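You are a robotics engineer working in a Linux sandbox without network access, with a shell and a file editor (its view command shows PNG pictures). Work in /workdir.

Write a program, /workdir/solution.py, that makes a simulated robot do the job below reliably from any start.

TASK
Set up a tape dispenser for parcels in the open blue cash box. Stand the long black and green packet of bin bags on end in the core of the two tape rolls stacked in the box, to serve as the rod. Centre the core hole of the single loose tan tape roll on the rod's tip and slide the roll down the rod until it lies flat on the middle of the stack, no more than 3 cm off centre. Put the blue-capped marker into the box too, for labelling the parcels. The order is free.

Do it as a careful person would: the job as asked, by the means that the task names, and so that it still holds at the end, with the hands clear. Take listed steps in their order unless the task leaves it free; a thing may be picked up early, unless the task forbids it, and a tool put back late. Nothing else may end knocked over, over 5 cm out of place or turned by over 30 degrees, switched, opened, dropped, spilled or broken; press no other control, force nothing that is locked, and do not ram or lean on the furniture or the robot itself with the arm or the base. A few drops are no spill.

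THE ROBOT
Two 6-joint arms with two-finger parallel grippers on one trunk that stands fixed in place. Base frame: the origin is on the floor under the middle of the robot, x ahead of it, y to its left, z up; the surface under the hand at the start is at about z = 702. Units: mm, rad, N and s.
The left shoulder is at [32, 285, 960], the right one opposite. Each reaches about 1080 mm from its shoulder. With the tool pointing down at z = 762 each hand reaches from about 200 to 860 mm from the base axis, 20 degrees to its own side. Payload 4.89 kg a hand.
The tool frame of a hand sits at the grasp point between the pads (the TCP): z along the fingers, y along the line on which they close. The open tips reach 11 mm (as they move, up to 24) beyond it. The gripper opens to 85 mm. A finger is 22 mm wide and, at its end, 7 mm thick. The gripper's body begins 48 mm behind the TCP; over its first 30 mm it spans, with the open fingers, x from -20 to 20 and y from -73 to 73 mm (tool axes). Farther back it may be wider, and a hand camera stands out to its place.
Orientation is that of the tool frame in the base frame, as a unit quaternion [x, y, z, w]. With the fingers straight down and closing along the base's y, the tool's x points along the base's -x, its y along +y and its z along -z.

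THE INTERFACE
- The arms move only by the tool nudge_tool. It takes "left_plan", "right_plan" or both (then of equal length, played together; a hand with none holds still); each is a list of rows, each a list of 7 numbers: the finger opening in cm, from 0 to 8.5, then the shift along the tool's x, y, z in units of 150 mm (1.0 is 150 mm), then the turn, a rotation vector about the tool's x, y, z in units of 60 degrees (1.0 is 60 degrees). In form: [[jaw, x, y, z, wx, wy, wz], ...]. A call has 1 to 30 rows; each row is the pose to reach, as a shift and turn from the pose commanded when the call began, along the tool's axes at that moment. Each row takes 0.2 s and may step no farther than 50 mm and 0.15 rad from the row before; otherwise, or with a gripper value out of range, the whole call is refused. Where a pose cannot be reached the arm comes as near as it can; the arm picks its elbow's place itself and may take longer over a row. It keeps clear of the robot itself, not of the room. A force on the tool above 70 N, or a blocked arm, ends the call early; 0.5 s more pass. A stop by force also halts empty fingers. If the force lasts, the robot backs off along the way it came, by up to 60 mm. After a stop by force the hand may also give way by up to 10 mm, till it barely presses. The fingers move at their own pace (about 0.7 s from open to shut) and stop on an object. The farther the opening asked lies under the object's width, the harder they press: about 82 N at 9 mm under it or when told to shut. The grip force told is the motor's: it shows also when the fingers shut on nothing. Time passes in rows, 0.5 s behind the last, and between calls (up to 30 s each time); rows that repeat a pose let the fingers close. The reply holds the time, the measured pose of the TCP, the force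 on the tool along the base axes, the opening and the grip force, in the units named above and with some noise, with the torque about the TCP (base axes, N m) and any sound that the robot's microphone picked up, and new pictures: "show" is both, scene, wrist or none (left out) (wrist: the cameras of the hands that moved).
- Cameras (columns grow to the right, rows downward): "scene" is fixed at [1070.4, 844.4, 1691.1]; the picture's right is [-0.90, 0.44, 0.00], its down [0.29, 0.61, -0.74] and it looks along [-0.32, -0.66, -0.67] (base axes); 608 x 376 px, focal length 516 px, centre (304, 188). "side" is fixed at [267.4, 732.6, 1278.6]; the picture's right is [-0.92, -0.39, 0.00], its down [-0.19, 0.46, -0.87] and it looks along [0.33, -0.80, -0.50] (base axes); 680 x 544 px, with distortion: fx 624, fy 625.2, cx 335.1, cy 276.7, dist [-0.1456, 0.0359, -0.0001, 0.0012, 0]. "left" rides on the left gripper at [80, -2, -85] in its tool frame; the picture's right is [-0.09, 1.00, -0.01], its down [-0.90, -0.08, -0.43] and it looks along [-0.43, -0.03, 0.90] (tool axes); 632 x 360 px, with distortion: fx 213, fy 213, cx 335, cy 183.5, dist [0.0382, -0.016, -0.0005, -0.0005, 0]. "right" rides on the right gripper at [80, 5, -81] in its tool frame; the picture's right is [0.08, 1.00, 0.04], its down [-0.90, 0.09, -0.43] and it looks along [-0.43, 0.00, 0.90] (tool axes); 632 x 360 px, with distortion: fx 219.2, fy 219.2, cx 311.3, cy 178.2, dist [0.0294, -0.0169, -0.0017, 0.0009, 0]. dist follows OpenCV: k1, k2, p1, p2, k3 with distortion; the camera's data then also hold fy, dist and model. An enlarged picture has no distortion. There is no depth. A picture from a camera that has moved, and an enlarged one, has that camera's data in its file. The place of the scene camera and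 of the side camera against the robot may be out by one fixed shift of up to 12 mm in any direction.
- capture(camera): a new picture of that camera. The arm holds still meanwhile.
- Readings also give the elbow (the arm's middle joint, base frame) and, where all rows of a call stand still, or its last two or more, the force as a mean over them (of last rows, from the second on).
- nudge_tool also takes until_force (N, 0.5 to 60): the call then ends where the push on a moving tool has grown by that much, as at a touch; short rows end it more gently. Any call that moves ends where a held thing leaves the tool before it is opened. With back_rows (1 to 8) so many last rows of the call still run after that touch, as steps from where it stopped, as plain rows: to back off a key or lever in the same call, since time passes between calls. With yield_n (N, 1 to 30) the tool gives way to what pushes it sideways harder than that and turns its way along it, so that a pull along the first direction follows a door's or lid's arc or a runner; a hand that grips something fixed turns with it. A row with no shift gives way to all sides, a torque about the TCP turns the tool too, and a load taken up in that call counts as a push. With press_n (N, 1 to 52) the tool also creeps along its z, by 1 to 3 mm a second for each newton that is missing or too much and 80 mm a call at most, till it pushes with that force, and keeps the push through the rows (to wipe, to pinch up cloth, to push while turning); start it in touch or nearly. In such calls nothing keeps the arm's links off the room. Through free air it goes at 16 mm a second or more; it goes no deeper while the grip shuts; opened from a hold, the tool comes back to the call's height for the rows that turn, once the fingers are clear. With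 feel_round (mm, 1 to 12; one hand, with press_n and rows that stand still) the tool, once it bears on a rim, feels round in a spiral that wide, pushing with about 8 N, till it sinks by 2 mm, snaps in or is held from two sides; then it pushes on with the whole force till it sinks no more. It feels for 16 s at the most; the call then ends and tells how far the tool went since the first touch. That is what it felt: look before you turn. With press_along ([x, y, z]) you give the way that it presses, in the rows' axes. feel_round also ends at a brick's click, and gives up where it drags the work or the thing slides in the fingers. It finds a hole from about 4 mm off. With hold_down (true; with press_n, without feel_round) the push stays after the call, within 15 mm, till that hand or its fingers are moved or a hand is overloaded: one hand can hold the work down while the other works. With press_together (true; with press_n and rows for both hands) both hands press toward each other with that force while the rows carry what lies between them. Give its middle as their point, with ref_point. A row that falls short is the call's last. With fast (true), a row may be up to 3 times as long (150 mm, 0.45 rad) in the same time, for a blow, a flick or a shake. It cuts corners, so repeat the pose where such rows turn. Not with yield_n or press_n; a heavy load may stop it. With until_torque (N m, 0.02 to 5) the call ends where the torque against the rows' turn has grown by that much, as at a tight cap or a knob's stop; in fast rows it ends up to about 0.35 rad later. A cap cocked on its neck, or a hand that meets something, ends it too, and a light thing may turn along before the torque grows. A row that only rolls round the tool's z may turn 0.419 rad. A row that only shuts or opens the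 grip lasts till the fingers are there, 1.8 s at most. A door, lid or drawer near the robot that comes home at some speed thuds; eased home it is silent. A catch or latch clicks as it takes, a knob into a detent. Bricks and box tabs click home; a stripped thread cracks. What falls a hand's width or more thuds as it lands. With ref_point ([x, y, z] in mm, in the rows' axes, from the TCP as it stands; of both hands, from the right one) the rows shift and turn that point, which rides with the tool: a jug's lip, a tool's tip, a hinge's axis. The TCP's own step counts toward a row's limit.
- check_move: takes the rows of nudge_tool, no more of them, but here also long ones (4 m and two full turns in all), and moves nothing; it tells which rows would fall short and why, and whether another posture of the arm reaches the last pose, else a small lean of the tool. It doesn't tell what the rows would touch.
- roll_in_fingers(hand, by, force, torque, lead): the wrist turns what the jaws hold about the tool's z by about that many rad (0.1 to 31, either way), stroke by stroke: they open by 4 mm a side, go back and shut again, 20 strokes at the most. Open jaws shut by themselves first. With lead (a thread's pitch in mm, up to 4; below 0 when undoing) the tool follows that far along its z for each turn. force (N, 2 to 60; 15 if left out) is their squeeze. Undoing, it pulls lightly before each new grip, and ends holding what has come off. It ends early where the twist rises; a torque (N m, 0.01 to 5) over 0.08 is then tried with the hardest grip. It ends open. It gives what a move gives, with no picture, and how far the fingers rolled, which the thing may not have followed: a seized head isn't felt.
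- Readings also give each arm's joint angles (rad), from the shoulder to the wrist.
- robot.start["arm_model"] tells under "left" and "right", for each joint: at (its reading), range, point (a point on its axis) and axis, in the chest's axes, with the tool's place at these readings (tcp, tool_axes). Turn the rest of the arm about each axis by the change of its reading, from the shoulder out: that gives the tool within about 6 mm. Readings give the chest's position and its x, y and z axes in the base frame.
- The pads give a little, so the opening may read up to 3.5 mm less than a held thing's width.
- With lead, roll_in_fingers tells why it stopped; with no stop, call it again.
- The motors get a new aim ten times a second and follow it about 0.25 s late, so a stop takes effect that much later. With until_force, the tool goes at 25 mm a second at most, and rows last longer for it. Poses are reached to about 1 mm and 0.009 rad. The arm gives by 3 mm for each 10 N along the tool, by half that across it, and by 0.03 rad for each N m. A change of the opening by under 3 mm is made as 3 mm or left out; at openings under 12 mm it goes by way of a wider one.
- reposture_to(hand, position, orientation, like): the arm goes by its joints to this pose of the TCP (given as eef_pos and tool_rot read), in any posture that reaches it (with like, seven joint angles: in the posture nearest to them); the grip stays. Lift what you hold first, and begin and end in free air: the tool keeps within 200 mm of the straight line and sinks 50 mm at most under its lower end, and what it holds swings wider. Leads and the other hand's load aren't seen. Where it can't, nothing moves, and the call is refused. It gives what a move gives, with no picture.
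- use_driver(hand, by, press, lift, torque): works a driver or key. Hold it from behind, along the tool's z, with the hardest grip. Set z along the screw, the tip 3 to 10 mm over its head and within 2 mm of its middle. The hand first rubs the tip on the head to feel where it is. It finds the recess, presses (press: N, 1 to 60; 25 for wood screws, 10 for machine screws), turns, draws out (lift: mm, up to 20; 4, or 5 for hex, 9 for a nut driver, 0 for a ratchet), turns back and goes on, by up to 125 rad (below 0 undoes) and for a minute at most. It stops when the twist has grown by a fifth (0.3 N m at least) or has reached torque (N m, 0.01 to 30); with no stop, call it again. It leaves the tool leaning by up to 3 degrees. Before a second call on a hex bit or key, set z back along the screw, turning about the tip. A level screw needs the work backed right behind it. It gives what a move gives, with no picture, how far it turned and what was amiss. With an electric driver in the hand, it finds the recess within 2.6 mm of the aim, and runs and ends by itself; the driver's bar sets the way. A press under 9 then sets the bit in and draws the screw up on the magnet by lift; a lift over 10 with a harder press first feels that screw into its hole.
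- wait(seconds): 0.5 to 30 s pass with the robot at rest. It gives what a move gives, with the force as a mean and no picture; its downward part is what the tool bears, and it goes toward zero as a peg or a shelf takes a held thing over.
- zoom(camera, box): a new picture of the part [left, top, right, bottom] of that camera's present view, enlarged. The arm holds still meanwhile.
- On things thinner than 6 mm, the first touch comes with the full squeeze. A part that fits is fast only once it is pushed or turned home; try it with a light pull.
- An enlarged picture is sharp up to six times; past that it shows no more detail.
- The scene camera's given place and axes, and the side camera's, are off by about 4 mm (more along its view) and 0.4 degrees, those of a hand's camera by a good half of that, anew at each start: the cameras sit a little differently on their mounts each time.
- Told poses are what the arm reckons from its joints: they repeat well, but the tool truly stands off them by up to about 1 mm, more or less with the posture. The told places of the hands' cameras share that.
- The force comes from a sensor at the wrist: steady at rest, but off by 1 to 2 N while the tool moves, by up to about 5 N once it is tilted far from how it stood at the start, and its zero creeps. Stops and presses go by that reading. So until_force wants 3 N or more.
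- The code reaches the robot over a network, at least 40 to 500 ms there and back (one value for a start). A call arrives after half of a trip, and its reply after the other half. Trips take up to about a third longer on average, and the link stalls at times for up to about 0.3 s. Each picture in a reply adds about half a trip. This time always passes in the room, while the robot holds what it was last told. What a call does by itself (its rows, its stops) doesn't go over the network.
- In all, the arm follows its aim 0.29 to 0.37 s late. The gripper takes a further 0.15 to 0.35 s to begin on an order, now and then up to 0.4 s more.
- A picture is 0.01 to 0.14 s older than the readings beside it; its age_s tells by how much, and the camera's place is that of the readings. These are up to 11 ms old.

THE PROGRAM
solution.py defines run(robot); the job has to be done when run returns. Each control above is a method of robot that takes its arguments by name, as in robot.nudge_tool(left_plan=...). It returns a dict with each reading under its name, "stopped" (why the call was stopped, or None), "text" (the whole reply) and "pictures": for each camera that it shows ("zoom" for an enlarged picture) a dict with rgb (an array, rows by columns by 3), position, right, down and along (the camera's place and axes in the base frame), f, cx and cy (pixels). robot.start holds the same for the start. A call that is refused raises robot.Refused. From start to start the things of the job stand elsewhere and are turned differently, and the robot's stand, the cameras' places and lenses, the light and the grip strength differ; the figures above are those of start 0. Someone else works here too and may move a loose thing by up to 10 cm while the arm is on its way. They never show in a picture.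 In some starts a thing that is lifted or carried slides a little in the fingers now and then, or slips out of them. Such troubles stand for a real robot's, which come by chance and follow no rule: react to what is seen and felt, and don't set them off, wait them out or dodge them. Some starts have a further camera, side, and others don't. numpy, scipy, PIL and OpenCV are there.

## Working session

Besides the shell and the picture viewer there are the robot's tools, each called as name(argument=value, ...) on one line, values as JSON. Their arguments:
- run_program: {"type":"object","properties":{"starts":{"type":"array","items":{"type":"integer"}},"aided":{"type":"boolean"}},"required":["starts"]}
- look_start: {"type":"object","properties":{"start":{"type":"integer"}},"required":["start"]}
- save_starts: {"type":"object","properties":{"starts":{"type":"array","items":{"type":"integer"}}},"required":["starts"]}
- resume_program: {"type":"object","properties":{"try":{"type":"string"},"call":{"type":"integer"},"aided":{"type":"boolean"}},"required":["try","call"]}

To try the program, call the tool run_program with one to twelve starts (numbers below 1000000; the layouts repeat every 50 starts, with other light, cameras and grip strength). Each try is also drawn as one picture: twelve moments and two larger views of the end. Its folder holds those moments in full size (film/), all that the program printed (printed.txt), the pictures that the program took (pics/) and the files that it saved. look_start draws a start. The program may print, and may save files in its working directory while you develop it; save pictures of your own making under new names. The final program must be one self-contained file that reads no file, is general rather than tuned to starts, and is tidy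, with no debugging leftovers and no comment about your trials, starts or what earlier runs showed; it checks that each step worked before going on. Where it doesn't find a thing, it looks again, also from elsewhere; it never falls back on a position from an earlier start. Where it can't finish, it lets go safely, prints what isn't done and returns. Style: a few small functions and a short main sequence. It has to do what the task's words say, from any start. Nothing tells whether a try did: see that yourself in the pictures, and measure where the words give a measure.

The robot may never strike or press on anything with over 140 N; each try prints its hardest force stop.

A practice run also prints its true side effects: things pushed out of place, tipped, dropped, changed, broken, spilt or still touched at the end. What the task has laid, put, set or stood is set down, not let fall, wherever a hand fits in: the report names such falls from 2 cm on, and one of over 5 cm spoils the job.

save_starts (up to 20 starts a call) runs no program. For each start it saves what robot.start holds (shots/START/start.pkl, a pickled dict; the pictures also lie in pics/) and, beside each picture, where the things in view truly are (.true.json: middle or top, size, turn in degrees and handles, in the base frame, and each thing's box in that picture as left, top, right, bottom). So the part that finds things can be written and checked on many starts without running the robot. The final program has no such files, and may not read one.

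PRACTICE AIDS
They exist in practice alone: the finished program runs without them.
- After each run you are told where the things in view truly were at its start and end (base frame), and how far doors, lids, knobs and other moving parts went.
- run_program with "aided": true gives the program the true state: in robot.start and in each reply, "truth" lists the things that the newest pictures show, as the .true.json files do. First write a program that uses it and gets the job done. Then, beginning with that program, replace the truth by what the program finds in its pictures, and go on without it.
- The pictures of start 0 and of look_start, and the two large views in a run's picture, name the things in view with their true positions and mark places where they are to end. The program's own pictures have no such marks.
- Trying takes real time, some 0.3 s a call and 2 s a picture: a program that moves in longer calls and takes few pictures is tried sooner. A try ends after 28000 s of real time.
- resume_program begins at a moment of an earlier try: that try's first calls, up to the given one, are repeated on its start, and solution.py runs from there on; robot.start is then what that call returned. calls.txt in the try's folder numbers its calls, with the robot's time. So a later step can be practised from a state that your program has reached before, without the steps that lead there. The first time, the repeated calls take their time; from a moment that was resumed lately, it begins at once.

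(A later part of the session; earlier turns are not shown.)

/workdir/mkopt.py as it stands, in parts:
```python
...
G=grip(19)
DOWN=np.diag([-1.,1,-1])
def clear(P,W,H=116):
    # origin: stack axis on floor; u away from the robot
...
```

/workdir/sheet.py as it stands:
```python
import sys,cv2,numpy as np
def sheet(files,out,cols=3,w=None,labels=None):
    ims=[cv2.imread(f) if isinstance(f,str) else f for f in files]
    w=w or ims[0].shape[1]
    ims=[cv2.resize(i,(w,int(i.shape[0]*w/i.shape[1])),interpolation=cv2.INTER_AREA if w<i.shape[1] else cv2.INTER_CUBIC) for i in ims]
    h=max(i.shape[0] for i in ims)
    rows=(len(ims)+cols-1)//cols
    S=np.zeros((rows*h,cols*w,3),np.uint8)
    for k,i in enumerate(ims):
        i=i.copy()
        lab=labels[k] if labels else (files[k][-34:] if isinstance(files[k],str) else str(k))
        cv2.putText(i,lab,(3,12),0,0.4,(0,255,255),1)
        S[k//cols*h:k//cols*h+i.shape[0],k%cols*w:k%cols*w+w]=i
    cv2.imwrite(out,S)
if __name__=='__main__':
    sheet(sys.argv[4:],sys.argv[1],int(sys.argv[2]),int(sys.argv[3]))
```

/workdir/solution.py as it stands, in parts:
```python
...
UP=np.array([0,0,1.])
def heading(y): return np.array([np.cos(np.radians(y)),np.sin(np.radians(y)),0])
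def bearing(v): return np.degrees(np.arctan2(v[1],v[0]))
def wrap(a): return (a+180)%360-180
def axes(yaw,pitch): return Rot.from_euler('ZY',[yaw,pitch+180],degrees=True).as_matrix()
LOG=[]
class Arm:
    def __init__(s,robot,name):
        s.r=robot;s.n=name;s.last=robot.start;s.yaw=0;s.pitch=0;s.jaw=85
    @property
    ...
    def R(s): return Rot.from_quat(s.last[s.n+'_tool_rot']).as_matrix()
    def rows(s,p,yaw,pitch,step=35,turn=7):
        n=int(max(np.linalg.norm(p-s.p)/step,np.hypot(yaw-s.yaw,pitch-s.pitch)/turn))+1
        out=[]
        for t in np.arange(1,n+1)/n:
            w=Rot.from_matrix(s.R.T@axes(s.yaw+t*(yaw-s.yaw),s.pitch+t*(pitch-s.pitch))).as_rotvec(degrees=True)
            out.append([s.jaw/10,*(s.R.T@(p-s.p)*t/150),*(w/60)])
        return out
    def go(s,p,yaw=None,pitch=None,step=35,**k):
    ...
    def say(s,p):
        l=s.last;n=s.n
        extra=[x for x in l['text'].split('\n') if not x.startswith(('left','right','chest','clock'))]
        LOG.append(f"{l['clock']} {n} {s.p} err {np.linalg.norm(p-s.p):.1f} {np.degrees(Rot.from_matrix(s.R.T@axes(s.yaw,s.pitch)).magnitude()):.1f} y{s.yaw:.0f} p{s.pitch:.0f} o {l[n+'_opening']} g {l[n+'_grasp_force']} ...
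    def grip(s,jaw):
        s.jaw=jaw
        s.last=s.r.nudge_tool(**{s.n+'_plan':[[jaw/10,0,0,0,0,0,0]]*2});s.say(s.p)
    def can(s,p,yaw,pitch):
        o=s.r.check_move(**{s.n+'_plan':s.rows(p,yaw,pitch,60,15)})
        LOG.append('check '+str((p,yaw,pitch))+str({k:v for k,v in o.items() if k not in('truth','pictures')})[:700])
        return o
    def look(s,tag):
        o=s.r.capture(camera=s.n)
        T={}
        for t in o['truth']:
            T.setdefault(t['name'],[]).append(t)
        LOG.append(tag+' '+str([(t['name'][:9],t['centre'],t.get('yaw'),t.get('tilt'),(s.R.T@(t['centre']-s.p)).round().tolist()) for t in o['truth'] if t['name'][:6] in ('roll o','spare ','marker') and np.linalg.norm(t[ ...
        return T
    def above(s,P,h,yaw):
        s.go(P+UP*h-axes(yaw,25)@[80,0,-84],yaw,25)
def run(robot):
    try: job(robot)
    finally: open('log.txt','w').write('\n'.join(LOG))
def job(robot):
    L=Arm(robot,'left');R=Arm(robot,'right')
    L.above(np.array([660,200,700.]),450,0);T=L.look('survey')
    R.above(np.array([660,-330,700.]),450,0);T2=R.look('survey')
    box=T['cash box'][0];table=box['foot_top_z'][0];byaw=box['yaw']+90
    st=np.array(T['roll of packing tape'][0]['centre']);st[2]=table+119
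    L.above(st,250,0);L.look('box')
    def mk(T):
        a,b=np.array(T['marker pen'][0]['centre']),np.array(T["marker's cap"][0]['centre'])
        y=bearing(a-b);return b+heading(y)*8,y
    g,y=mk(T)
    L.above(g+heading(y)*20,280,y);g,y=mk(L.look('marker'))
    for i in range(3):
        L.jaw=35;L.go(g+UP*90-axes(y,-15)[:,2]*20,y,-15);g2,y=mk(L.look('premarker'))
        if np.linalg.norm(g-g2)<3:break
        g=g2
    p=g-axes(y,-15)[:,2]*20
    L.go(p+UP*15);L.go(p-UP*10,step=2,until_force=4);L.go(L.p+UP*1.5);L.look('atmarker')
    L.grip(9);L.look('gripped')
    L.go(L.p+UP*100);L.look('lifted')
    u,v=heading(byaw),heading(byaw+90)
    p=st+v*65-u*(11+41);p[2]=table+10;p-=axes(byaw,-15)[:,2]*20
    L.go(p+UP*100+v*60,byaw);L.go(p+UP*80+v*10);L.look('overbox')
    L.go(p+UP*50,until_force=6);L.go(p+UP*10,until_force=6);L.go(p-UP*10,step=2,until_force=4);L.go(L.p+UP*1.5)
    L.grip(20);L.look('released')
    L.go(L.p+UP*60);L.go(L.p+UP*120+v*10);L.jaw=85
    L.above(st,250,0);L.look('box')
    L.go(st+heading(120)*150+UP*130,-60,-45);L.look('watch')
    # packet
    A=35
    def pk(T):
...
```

```bash
cd /workdir && sed 's/\.0\b//g; s/, / /g' runs/004_start0/log.txt | cut -c1-330
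```

```text
1.8 left [ 696.9  200.1 1040.4] err 0.4 0.1 y0 p25 o 85 g 0.1 F [0.7 -0.4 -1] T [0.05 0.15 0] None []
survey []
4.6 right [ 696.6 -329.8 1040.6] err 0.7 0.2 y0 p25 o 85 g 0 F [-1.3 -0.3 -1.5] T [0.07 -0.05 -0.03] None []
survey []
6.8 left [750.8 121.  960.1] err 1 0.3 y0 p25 o 85 g 0.1 F [0.7 0 -1.3] T [0.01 0.16 0.01] None []
box []
9.9 left [722.5 287.9 878.8] err 0.3 0.3 y-49 p25 o 85 g 0 F [0.1 0 -0.4] T [0.07 -0.04 -0.01] None []
marker []
12.6 left [682.1 334.7 817.8] err 0.6 0.4 y-49 p-15 o 35.7 g 0.1 F [0 -0.4 0.2] T [0 0.02 0.05] None []
premarker [('marker pe' [717 294 709] -51 89 [-23 -0 119]) ("marker's " [680 337 709] -51 89 [32 -0 104])]
14.6 left [681.7 335.  743.8] err 0.5 0.3 y-49 p-15 o 35.7 g 0.1 F [0 -0.2 0.2] T [0 0.04 0.03] None []
17.6 left [682.1 335.1 726.5] err 8.2 0.4 y-49 p-15 o 35.7 g 0 F [0 -0.4 0.7] T [-0.03 0.06 0.02] stopped in row 11 (left hand): the force on the tool changed by as much as was asked; the commanded pose now lies on the row's line as far along as the tool got ["stopped in row 11 (left hand): the force on the tool changed by as mu
18.8 left [681.8 335.2 727.3] err 0.8 0.4 y-49 p-15 o 35.7 g 0 F [0.2 -0.5 0.3] T [0.03 0.07 0.03] None []
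atmarker [('marker pe' [717 294 709] -51 89 [-47 -0 32]) ("marker's " [680 337 709] -51 89 [7 -0 17])]
21.8 left [681.8 335.2 727.8] err 0 0.4 y-49 p-15 o 14.3 g 37.1 F [0.5 -0.7 0.2] T [0.06 0.11 0.02] None []
gripped [('marker pe' [717 294 709] -23 89 [-47 -0 32]) ("marker's " [680 337 709] -20 89 [7 -0 17])]
23.8 left [681.5 334.3 828.3] err 1.1 0.4 y-49 p-15 o 14.3 g 37.3 F [0 -0.4 -0.1] T [0.01 0.03 0] None []
lifted [('marker pe' [716 293 808] -24 89 [-47 -1 33]) ("marker's " [680 336 809] -22 89 [7 -0 18])]
26.7 left [666.6 249.7 831.1] err 0.9 0.4 y-4 p-15 o 14.3 g 36.5 F [-0.7 0.2 0.4] T [-0.06 -0.04 0] None []
28 left [662.2 199.5 811.4] err 0.3 0.2 y-4 p-15 o 14.3 g 37.6 F [-0.5 0 0.4] T [-0.03 -0.03 0] None []
overbox [('spare rol' [714 121 792] 86 0 [-50 -75 34]) ('marker pe' [716 195 792] 27 89 [-47 -1 33]) ("marker's " [659 200 793] 30 89 [8 0 17]) ('roll of p' [714 121 734] 86 0 [-35 -74 90])]
30.8 left [661.  190.2 781.4] err 0.6 0.2 y-4 p-15 o 14.3 g 37 F [-0.2 -0.2 0.4] T [-0.01 0.01 0.04] None []
33.3 left [661.3 189.6 740.4] err 1 0.3 y-4 p-15 o 14.3 g 37.2 F [-0.5 -0.3 0.5] T [0.02 -0.02 0.02] None []
35.8 left [661.6 189.8 731. ] err 9.7 0.2 y-4 p-15 o 14.3 g 37.3 F [-0.4 -0.1 0.7] T [-0.02 -0.03 0.02] stopped in row 8 (left hand): the force on the tool changed by as much as was asked; the commanded pose now lies on the row's line as far along as the tool got ["stopped in row 8 (left hand): the force on the tool changed by a
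36.9 left [661.5 189.8 731.9] err 0.6 0.2 y-4 p-15 o 14.3 g 37 F [-0.4 0 0.2] T [-0.04 -0.01 0.01] None []
38.7 left [661.5 189.8 732. ] err 0 0.2 y-4 p-15 o 19.9 g 0.1 F [-0.4 0 0.2] T [-0.04 -0.02 0.01] None []
released [('spare rol' [714 121 792] 86 0 [-71 -65 -43]) ('marker pe' [716 189 711] 86 90 [-47 3 34]) ("marker's " [659 193 712] 86 90 [8 3 19]) ('roll of p' [714 121 734] 86 0 [-56 -65 13])]
40.5 left [661.7 189.6 792.1] err 0.3 0.3 y-4 p-15 o 19.9 g 0.1 F [-0.7 0.2 -0.3] T [-0.07 -0.09 -0.01] None []
42.2 left [662.7 200.4 912.1] err 0.9 0.2 y-4 p-15 o 19.9 g 0.1 F [-0.3 -0.4 -0.4] T [0.04 -0.06 0.02] None []
44.6 left [750.9 120.6 961. ] err 0.4 0.3 y0 p25 o 85 g 0.1 F [0.9 0 -1] T [0.02 0.18 -0.02] None []
box []
48.9 left [639.2 251.2 951.6] err 0.7 0.2 y-60 p-45 o 85 g 0 F [-0.1 -0.9 -0.6] T [-0.08 0.05 0.05] None []
watch []
check (array([ 638.47180103 -281.17778548  858.        ]) np.float64(-27.999999999999982) 35){'stopped': None 'text': 'every row is in reach' 'every row is in reach': ''}
51.8 right [ 638.8 -281.3  987.1] err 1 0.3 y-28 p35 o 85 g 0 F [-1.8 -1.9 -1.1] T [0.28 -0.12 -0.18] None []
53.5 right [ 638.8 -280.6  878.2] err 0.7 0.3 y-28 p35 o 85 g 0.1 F [-2.2 -1.8 -0.9] T [0.28 -0.17 -0.19] None []
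packet []
55.5 right [ 639.3 -282.   791.5] err 1.3 0.3 y-28 p35 o 85 g 0.1 F [-2.3 -1.7 -0.9] T [0.24 -0.18 -0.17] None []
prepacket [('roll of b' [673 -231 728] -26 4 [-41 61 49])]
57.5 right [ 718.3 -253.2  791.9] err 1.1 0.2 y-26 p35 o 85 g 0.1 F [-2.7 -1.7 -1.7] T [0.28 -0.17 -0.21] None []
prepacket [('roll of b' [672 -233 728] -26 2 [4 -2 81]) ('spare rol' [755 -363 731] 52 0 [-102 -82 3])]
61.4 right [ 719.9 -254.3  732.4] err 1 0.3 y-26 p35 o 85 g 0.1 F [-2.1 -1.5 -1.4] T [0.24 -0.14 -0.16] None []
atpacket [('roll of b' [672 -233 728] -26 2 [41 -2 33]) ('spare rol' [757 -366 731] 53 0 [-69 -84 -46])]
63.8 right [ 719.8 -254.1  732.8] err 0 0.3 y-26 p35 o 50 g 39.9 F [-1.8 -1.2 -1.4] T [0.22 -0.12 -0.17] None []
gripped [('roll of b' [672 -231 728] -25 1 [41 -0 34]) ('spare rol' [757 -366 731] 53 0 [-69 -84 -46])]
65.5 right [ 719.7 -254.3  762.3] err 0.5 0.2 y-26 p35 o 50 g 39.6 F [-2.1 -1.8 -3.9] T [0.28 -0.14 -0.2] None []
lifted [('roll of b' [672 -231 758] -25 1 [41 -0 34]) ('spare rol' [757 -366 731] 53 0 [-86 -84 -22])]
68.1 right [ 720.1 -255.2  962.5] err 1 0.5 y-26 p35 o 50 g 39.8 F [-1.9 -1.5 -3.3] T [0.22 -0.18 -0.17] None []
lifted [('roll of b' [672 -233 959] -25 2 [41 -1 33])]
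72.8 right [567.6  36.9 996.2] err 1.2 0.2 y30 p-55 o 49.7 g 39.8 F [-1.3 -0.7 0.2] T [-0.08 0.11 -0.01] None []
turned [('roll of b' [572 39 944] 95 90 [40 -0 34])]
75.4 right [717.3 123.2 996.4] err 0.5 0.4 y30 p-55 o 49.7 g 40.3 F [-1.7 -0.7 0.2] T [-0.09 0.1 -0.01] None []
overstack [('roll of b' [722 125 945] 119 90 [39 -1 33])]
overstack []
80 right [718.2 122.6 938.5] err 72.5 0.5 y30 p-55 o 49.7 g 39.7 F [-1.1 -0.2 2] T [-0.09 0 -0.02] stopped in row 3 (right hand): the force on the tool changed by as much as was asked; the commanded pose now lies on the row's line as far along as the tool got ["stopped in row 3 (right hand): the force on the tool changed by as m
86.1 right [717.2 122.6 890.1] err 0.7 0.5 y30 p-55 o 49.7 g 39.7 F [-1.6 -0.4 0.2] T [-0.12 0.09 -0.03] None []
91.5 right [717.  123.2 851.2] err 10.2 0.4 y30 p-55 o 49.7 g 40.3 F [-1.2 -0.6 2.2] T [-0.11 0.11 -0.03] stopped in row 23 (right hand): the force on the tool changed by as much as was asked; the commanded pose now lies on the row's line as far along as the tool got ["stopped in row 23 (right hand): the force on the tool change
down [('roll of b' [722 126 800] 96 90 [39 -0 34]) ('spare rol' [715 121 792] 86 0 [50 -1 32]) ('roll of p' [715 121 734] 86 0 [98 -2 65])]
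down []
93.6 right [724.2 127.4 851.7] err 0.6 0.4 y30 p-58 o 49.7 g 39.4 F [-2 -0.4 -0.2] T [-0.11 0.09 -0.05] None []
95.3 right [724.1 127.2 851.6] err 0 0.4 y30 p-58 o 70.7 g 0.3 F [-2.1 -1 2] T [-0.11 0.04 -0.05] None []
released [('roll of b' [716 120 796] -149 104 [53 -2 21]) ('spare rol' [717 122 792] 84 0 [55 -1 24]) ('roll of p' [726 127 734] 84 0 [99 -1 64])]
97.5 right [672.4  97.7 888.8] err 0.4 0.4 y30 p-58 o 70.7 g 0.1 F [-1.5 -0.8 1.8] T [-0.08 0.1 -0.01] None []
back [('roll of b' [706 113 787] -147 119 [67 -4 85]) ('spare rol' [697 110 796] 83 20 [64 -2 72])]
rod []
100 right [672.4  97.6 988.8] err 0.1 0.2 y30 p-58 o 85 g 0 F [-1.6 -0.7 1.4] T [-0.06 0.03 -0.02] None []
103.2 right [732.7 115.7 974.6] err 19.4 20.1 y0 p25 o 85 g 0.1 F [0.2 0.1 -0.7] T [-0.01 0.04 0.01] None []
rod []
```

View /workdir/runs/004_start0/film.png

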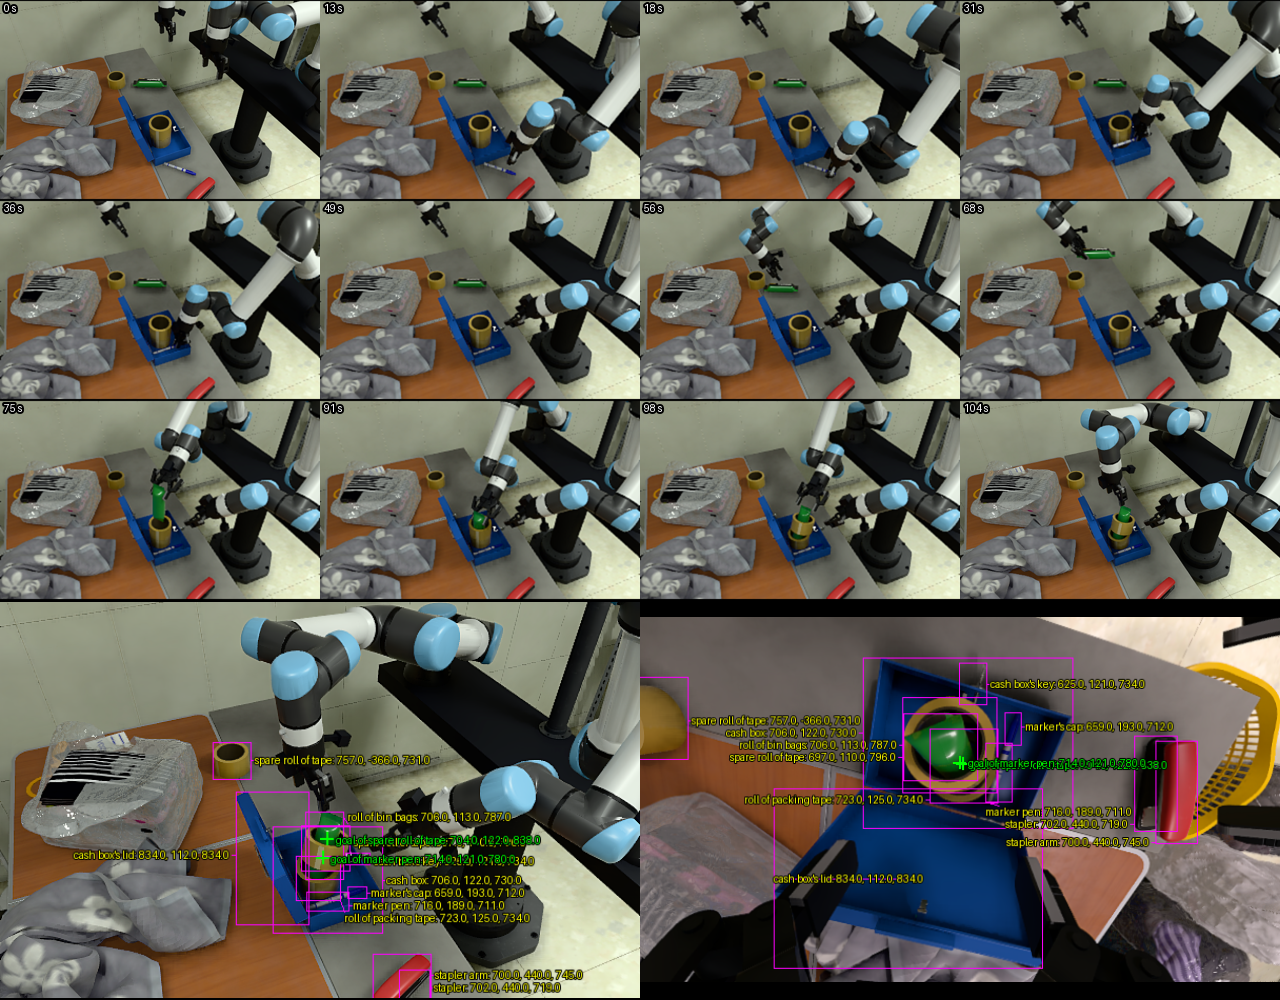

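```bash
cd /workdir
python3 - <<'E'
s=open('solution.py').read()
head=s[:s.index('def job(')]
head=head.replace("s.yaw=0;s.pitch=0;s.jaw=85","s.yaw=0;s.jaw=85;s.yaw,s.pitch,_=s.angles()")
head=head.replace("def axes(yaw,pitch): return Rot.from_euler('ZY',[yaw,pitch+180],degrees=True).as_matrix()","DOWN=np.diag([-1.,1,-1])\ndef axes(yaw,pitch,roll=0): return Rot.from_euler('ZYX',[yaw,pitch,roll],degrees=True).as_matrix()@DOWN")
a=head.index("    def rows(");b=head.index("    def go(")
head=head[:a]+'''    def angles(s):
        a=Rot.from_matrix(s.R@DOWN).as_euler('ZYX',degrees=True);a[0]=s.yaw+wrap(a[0]-s.yaw);return a
    def rows(s,p,yaw,pitch,step=35,turn=7):
        a=s.angles();d=np.array([yaw,pitch,0])-a
        n=int(max(np.linalg.norm(p-s.p)/step,np.linalg.norm(d)/turn))+1
        out=[]
        for t in np.arange(1,n+1)/n:
            w=Rot.from_matrix(s.R.T@axes(*(a+t*d))).as_rotvec(degrees=True)
            out.append([s.jaw/10,*(s.R.T@(p-s.p)*t/150),*(w/60)])
        return out
'''+head[b:]
head=head.replace("{l['stopped']} {extra}","{str(extra)[:200] if extra else ''}").replace("'chest','clock'))]","'chest','clock'))];extra=[e.replace('the force on the tool changed by as much as was asked; the commanded pose now lies on the row','TOUCH#').split('#')[0] for e in extra]")
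open('head.py','w').write(head)
open('job1.py','w').write(s[s.index('def job('):])
open('solution.py','w').write(head+'''
def job(robot):
    L=Arm(robot,'left');R=Arm(robot,'right');R.jaw=44
    h=heading(30);st=np.array([714,121,821.])
    def tr(tag):
        o=robot.capture(camera='scene')
        D={t['name'][:9]:t for t in o['truth'] if np.linalg.norm(t['centre']-st)<130}
        LOG.append(tag+str([(k,round((t['centre']-st)@h,1),round((t['centre']-st)@heading(120),1),t['centre'][2],t.get('tilt'),t.get('yaw')) for k,t in D.items() if k[:4] in('roll','spar')]))
        return D
    for foot,lean in [(4,2),(0,2),(0,0),(2,-1),(-3,1),(-6,1),(-9,1)]:
        # foot of the packet in tool axes
        F=np.array([40,0,33.5])+94.5*np.array([np.sin(np.radians(55)),0,np.cos(np.radians(55))])
        pit=-55+lean
        p=st+h*foot-UP*116-axes(30,pit)@F
        if R.p[2]>950:R.go(p+UP*140,30,pit);R.go(p+UP*6,until_force=5)
        else:R.go(R.p+UP*5);R.go(p+UP*5,30,pit)
        R.go(p-UP*8,step=2,until_force=3);tr('down')
        R.grip(62);robot.wait(seconds=2);tr(f'RELEASED foot {foot} lean {lean}')
        R.go(p+h*(0-foot),30,-55) if False else None
        D=tr('x');c=np.array(D['roll of b']['centre']);f=st+h*foot-UP*116
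        ax=(c-f)/np.linalg.norm(c-f);ln=np.degrees(np.arcsin(ax@h))
        R.go(c-axes(30,-55+ln)@[40,0,33.5],30,-55+ln);R.grip(44)
''')
E
grep -n "" runs/004_start0/calls.txt | sed -n 50,58p
```

```text
50:50 72.8 s nudge_tool
51:51 73.1 s capture
52:52 75.4 s nudge_tool
53:53 75.7 s capture
54:54 76.2 s capture
55:55 80.0 s nudge_tool
56:56 86.1 s nudge_tool
57:57 91.5 s nudge_tool
58:58 91.8 s capture
```

resume_program(try="runs/004_start0", call=52, aided=true)

```text
start 0: the program ran to its end; ended at 177 s after 70 calls; force stops 0; side effects: bag roll is still touched; picture: runs/005_start0/film.png
truly, at the start (base frame, mm): roll of bin bags middle [593.0, -257.0, 728.0], turned -28.0 degrees; cash box middle [705.0, 122.0, 730.0], turned -94.0 degrees; spare roll of tape middle [755.0, -363.0, 731.0], turned 52.0 degrees; spare roll of tape middle [714.0, 121.0, 792.0], turned 86.0 degrees; marker pen middle [717.0, 294.0, 709.0], turned -51.0 degrees; cash box's key middle [625.0, 121.0, 734.0], turned to -0.0 degrees (shut 0.0, open 90.0); cash box's lid middle [834.0, 112.0, 834.0], turned to 105.0 degrees (shut 0.0, open 105.0); roll of packing tape middle [714.0, 121.0, 734.0], turned 86.0 degrees; marker's cap middle [680.0, 337.0, 709.0], turned -51.0 degrees
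truly, at the end (base frame, mm): roll of bin bags middle [671.0, 98.0, 790.0], turned -148.0 degrees; cash box middle [705.0, 122.0, 730.0], turned -94.0 degrees; spare roll of tape middle [757.0, -366.0, 731.0], turned 53.0 degrees; spare roll of tape middle [670.0, 98.0, 794.0], turned 95.0 degrees; marker pen middle [715.0, 189.0, 711.0], turned 86.0 degrees; roll of packing tape middle [691.0, 104.0, 734.0], turned 86.0 degrees; cash box's key middle [624.0, 121.0, 734.0], turned to -0.0 degrees (shut 0.0, open 90.0); cash box's lid middle [833.0, 112.0, 834.0], turned to 105.0 degrees (shut 0.0, open 105.0); marker's cap middle [658.0, 193.0, 712.0], turned 85.0 degrees; stapler arm middle [700.0, 440.0, 745.0], turned to -0.0 degrees (shut 0.0, open 9.0); stapler middle [702.0, 440.0, 719.0], turned -161.0 degrees
truly, parts that move: cash box's key turns from 0 (shut) to 90 (open) degrees: -0 at the start, -0 to -0 on the way, -0 at the end; cash box's lid turns from 0 (shut) to 105 (open) degrees: 105 at the start, 105 to 105 on the way, 105 at the end; stapler arm turns from 0 (shut) to 9 (open) degrees: -0 at the start, -0 to -0 on the way, -0 at the end
```

```bash
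cd /workdir && sed 's/np.float64//g; s/\.0\b//g; s/, / /g' runs/005_start0/log.txt | grep -E "^(down|REL)|TOUCH" | cut -c1-250 | head -16
```

```text
84.8 right [718.5 123.7 851.5] err 8 0.4 y30 p-53 o 49.7 g 39.5 F [-1.6 -0.5 1.7] T [-0.04 0.06 -0.03] ['stopped in row 6 (right hand): TOUCH']
down[('roll of b' (8.9) (-0.5) 800 88 47) ('spare rol' (0.9) (-0.5) 792 0 86) ('roll of p' (0) (0) 734 0 86)]
RELEASED foot 4 lean 2[('roll of b' (-7.7) (-1.3) 798 98 -149) ('spare rol' (-1.4) (-0.4) 792 0 86) ('roll of p' (0) (0) 734 0 86)]
98.7 right [714.8 121.6 851.9] err 8.4 0.3 y30 p-53 o 49.7 g 40.4 F [-1.5 -0.1 2.2] T [-0.11 0.06 -0.03] ['stopped in row 6 (right hand): TOUCH']
down[('roll of b' (-8.4) (1.4) 799 96 -143) ('spare rol' (-12.9) (1.7) 792 0 85) ('roll of p' (-0.5) (-0.9) 734 0 86)]
RELEASED foot 0 lean 2[('roll of b' (-13.4) (0.8) 798 99 -148) ('spare rol' (-12.9) (1.7) 792 0 85) ('roll of p' (-0.5) (-0.9) 734 0 86)]
112.5 right [710.1 118.7 852. ] err 8.5 0.4 y30 p-55 o 50.4 g 44.9 F [-1.5 -0.7 2.4] T [-0.12 0.06 -0.01] ['stopped in row 5 (right hand): TOUCH']
down[('roll of b' (-11.5) (2) 798 99 -141) ('spare rol' (-14.6) (2.7) 792 0 87) ('roll of p' (-8.6) (-0.8) 734 0 85)]
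RELEASED foot 0 lean 0[('roll of b' (-14.6) (2.7) 797 101 -146) ('spare rol' (-14.6) (2.7) 792 0 87) ('roll of p' (-8.6) (-0.8) 734 0 85)]
126.4 right [710.  118.4 851.9] err 8.5 0.2 y30 p-56 o 61.2 g 69.5 F [-1 -0.2 1.7] T [-0.06 0 -0.01] ['stopped in row 6 (right hand): TOUCH']
down[('roll of b' (-18.4) (0.2) 798 100 -149) ('spare rol' (-19.2) (0.7) 792 0 87) ('roll of p' (-10.3) (0.2) 734 0 85)]
RELEASED foot 2 lean -1[('roll of b' (-20.6) (0.3) 797 102 -149) ('spare rol' (-19.2) (0.7) 792 0 87) ('roll of p' (-10.3) (0.2) 734 0 85)]
140.2 right [709.6 118.6 852.6] err 9.1 0.3 y30 p-54 o 66.1 g 57.8 F [-1 0.2 2.3] T [-0.14 0.1 -0.07] ['stopped in row 4 (right hand): TOUCH']
down[('roll of b' (-23.7) (1) 798 99 -149) ('spare rol' (-25.9) (1.1) 792 0 89) ('roll of p' (-13.5) (-1.4) 734 0 86)]
RELEASED foot -3 lean 1[('roll of b' (-23.7) (1) 798 99 -149) ('spare rol' (-25.9) (1.1) 792 0 89) ('roll of p' (-13.5) (-1.4) 734 0 86)]
153.9 right [707.6 117.6 853.2] err 9.7 0.3 y30 p-54 o 65.5 g 57.7 F [-1.2 -0.3 1.9] T [-0.05 0.01 -0.04] ['stopped in row 4 (right hand): TOUCH']
```

```bash
cd /workdir && ls runs/004_start0/pics/*.png | xargs -n1 basename | tr '\n' ' '; python3 sheet.py my/a.png 4 470 $(ls runs/004_start0/pics/*.png | grep -v 000_ | sed -n '1,2p;4,5p;7p;9p;13,15p;17p;20,23p;25,26p')
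```

```text
000_left.png 000_right.png 000_scene.png 000_side.png 002_left.png 004_right.png 007_left.png 009_left.png 012_left.png 017_left.png 019_left.png 022_left.png 025_left.png 033_left.png 038_left.png 041_left.png 045_right.png 048_right.png 050_right.png 053_right.png 055_right.png 057_right.png 060_right.png 062_right.png 065_right.png 066_left.png 072_right.png 073_left.png 076_right.png 079_right.png 080_left.png 084_right.png 
```

View /workdir/my/a.png

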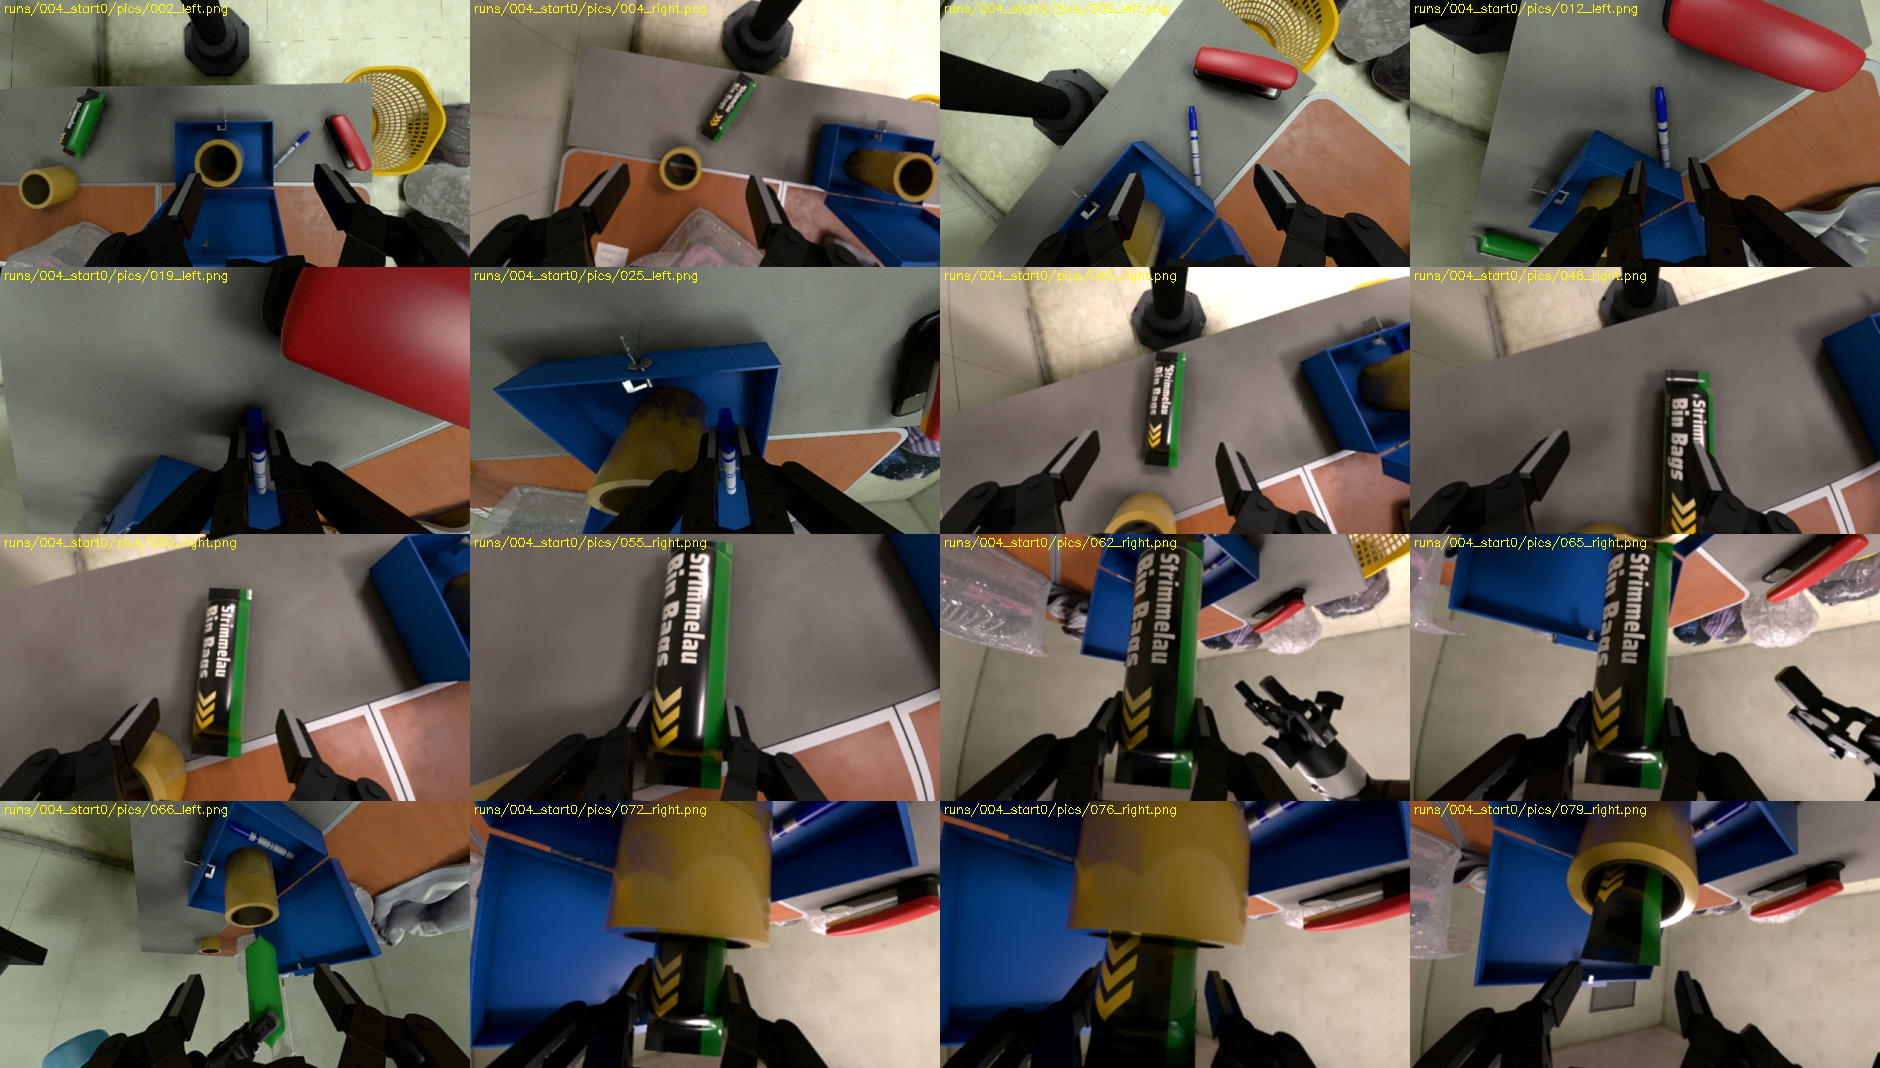

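```bash
cd /workdir
cat > job2.py <<'E'
def job(robot):
    L=Arm(robot,'left');R=Arm(robot,'right')
    L.above(np.array([660,200,700.]),450,0);T=L.look('survey')
    R.above(np.array([700,-330,700.]),450,0);T2=R.look('survey')
    box=T['cash box'][0];table=box['foot_top_z'][0];byaw=box['yaw']+90
    st=np.array(T['roll of packing tape'][0]['centre']);st[2]=table+119
    u,v=heading(byaw),heading(byaw+90)
    L.above(st,250,0);L.look('box')
    def mk(T):
        a,b=np.array(T['marker pen'][0]['centre']),np.array(T["marker's cap"][0]['centre'])
        y=bearing(a-b);return b+heading(y)*8,y
    g,y=mk(T)
    L.above(g+heading(y)*20,280,y);g,y=mk(L.look('marker'))
    for i in range(3):
        L.jaw=35;L.go(g+UP*70-axes(y,-15)[:,2]*20,y,-15);g2,y=mk(L.look('premarker'))
        if np.linalg.norm(g-g2)<3:break
        LOG.append('MOVED marker');g=g2;L.go(L.p+UP*60)
    p=g-axes(y,-15)[:,2]*20
    L.go(p+UP*15);L.go(p-UP*10,step=2,until_force=4);L.go(L.p+UP*1.5);L.look('atmarker')
    L.grip(9)
    L.go(L.p+UP*100);L.look('H-lifted')
    p=st+v*65-u*(11+41);p[2]=table+10;p-=axes(byaw,-15)[:,2]*20
    L.go(p+UP*100+v*60,byaw);L.go(p+UP*80+v*10);L.look('H-overbox')
    L.go(p+UP*50,until_force=6);L.go(p+UP*10,until_force=6);L.go(p-UP*10,step=2,until_force=4);L.go(L.p+UP*1.5)
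    L.grip(20);L.look('H-released')
    L.go(L.p+UP*60);L.go(L.p+UP*120+v*10);L.jaw=85
    L.above(st,250,0);L.look('box')
    L.go(st+heading(120)*235+UP*215,-60,-40);L.look('watch')
    A=28
    def pk(T):
        t=T['roll of bin bags'][0];return np.array(t['centre']),t['yaw'],t['size']
    def lo(T): return np.array(max(T['spare roll of tape'],key=lambda t:np.linalg.norm(t['centre']-st))['centre'])+UP*29
    roll=lo(T2)
    G=np.array([(x,y,z) for x,y,z in[(11,50,18),(13,68,-22),(14,72,-75),(38,38,-100),(40,40,-160),(45,45,-240)] for x in(-x,x) for y in(-y,0,y)])
    def plan(c,a,size):
        base=np.degrees(R.last['right_joint angles'][0]);base=bearing(c-[60,-420,0])-13
        out=[]
        for y in [wrap(a-base)+base,wrap(a+180-base)+base]:
            g=c+heading(y)*(144-size[0]/2)+UP*8
            P=g+G@axes(y,A).T;Q=(P-st)@np.array([u,v,UP]).T;z=P[:,2]-table
            cl=min(np.maximum(np.hypot(*(P-roll)[:,:2].T)-50,z-58).min(),np.max([abs(Q[:,1])-125,abs(Q[:,0]+10)-85,z-56],0).min(),np.max([abs(Q[:,1])-125,abs(Q[:,0]-110)-40,z-230],0).min())
            ok='every row' in R.can(g+UP*130,y,A)['text']
            out.append((min(cl,20)+100*ok-.1*max(0,Q[:,0].max()-120)-abs(y-30)/100,y,g,cl))
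        LOG.append('plan '+str([(round(o[0]),round(o[1]),round(o[3])) for o in out]))
        return max(out,key=lambda o:o[0])[1:3]
    c,a,size=pk(T2)
    for i in range(3):
        y,g=plan(c,a,size)
        R.go([*R.p[:2],table+260]);R.go(g+UP*230,y,A);R.go(g+UP*140,y,A);c2,a,size=pk(R.look('packet'))
        if np.linalg.norm(c-c2)<3:
            R.go(g+UP*60,y,A);c2,a,size=pk(R.look('prepacket'))
        if np.linalg.norm(c-c2)<3:break
        LOG.append('MOVED packet');c=c2
    R.jaw=72;R.go(g,until_force=8);R.look('atpacket');R.grip(size[1]-7);R.look('H-gripped')
    R.go(R.p+UP*30);R.look('H-lifted')
    R.go(R.p+UP*200);R.look('H-lifted')
    h=heading(30)
    R.go(st-h*170+UP*175,30,A-90);R.look('H-turned')
    R.go(st-h*8+UP*175);c=pk(R.look('H-overstack'))[0];L.look('overstack')
    F=R.R.T@(c-UP*size[0]/2-R.p)
    def foot(z,lean,**k): return R.go(st+UP*z-axes(30,A-90+lean)@F,30,A-90+lean,**k)
    foot(15,0);foot(-60,0,until_force=5);foot(-108,4.5,until_force=5);foot(-126,4.5,step=2,until_force=4);R.look('H-down');L.look('down')
    R.grip(size[1]+4);R.grip(72)
    R.go(R.p-R.R[:,2]*70);R.jaw=85;R.look('back');L.look('rod')
    R.go(R.p+UP*100)
    R.above(st,260,0);T=R.look('rod')
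    rod=pk(T)[0];LOG.append(f"ROD {np.round((rod-st)@h,1)} {np.round((rod-st)@heading(120),1)} tilt {T['roll of bin bags'][0]['tilt']}")
    c=roll
    R.above(c,300,0);c=lo(R.look('roll'))
    for i in range(3):
        y=-60;R.jaw=40
        g=c-heading(y+90)*42.2
        R.go(g+UP*70,y,0);c2=lo(R.look('preroll'))
        if np.linalg.norm(c-c2)<3:break
        LOG.append('MOVED roll');c=c2
    R.go(g-UP*2,until_force=8);R.look('atroll');R.grip(8);R.look('H-gripped')
    R.go(R.p+UP*30);R.look('H-lifted')
    R.go([*R.p[:2],st[2]+170]);R.look('H-lifted')
    tip=st+(rod-st)*2;tip[2]=table+3+size[0]
    R.go(tip-h*42.2+UP*90-v*200-u*50)
    R.go(tip-h*42.2+UP*75);R.look('H-overrod');L.look('overrod')
    R.go([*(tip*.7+st*.3-h*42.2)[:2],st[2]+56+30],until_force=5);R.look('H-onrod');L.look('onrod')
    R.go(st-h*42.2+UP*(56+10)+(tip-st)*[.25,.25,0],until_force=5)
    R.go(R.p-UP*20,step=2,until_force=4);R.look('H-down');L.look('down')
    R.grip(21);R.go(R.p+UP*80);R.jaw=85
    R.above(st,280,0);T=R.look('final');L.look('final')
    LOG.append('FINAL '+str([(t['name'][:9],(t['centre']-st).tolist(),t['tilt']) for k in T for t in T[k] if k[:4] in('roll','spar','mark')]))
E
python3 - <<'E'
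s=open('/workdir/head.py').read()
s=s.replace("        T={}\n","        T={};SHOTS.append(dict(tag=tag,hand=s.n,truth=o['truth'],p=s.p,R=s.R,jaw=s.last[s.n+'_opening'],pic=o['pictures'][s.n]))\n").replace("LOG=[]","LOG=[];SHOTS=[]").replace("finally: open('log.txt','w').write('\\n'.join(LOG))","finally: open('log.txt','w').write('\\n'.join(LOG));pickle.dump(SHOTS,open('shots.pkl','wb'))")
open('/workdir/head.py','w').write(s)
E
cat head.py job2.py > solution.py; df -h /workdir | tail -1
```

```text
/dev/vda        252G  1.6G   80G   2% /
```

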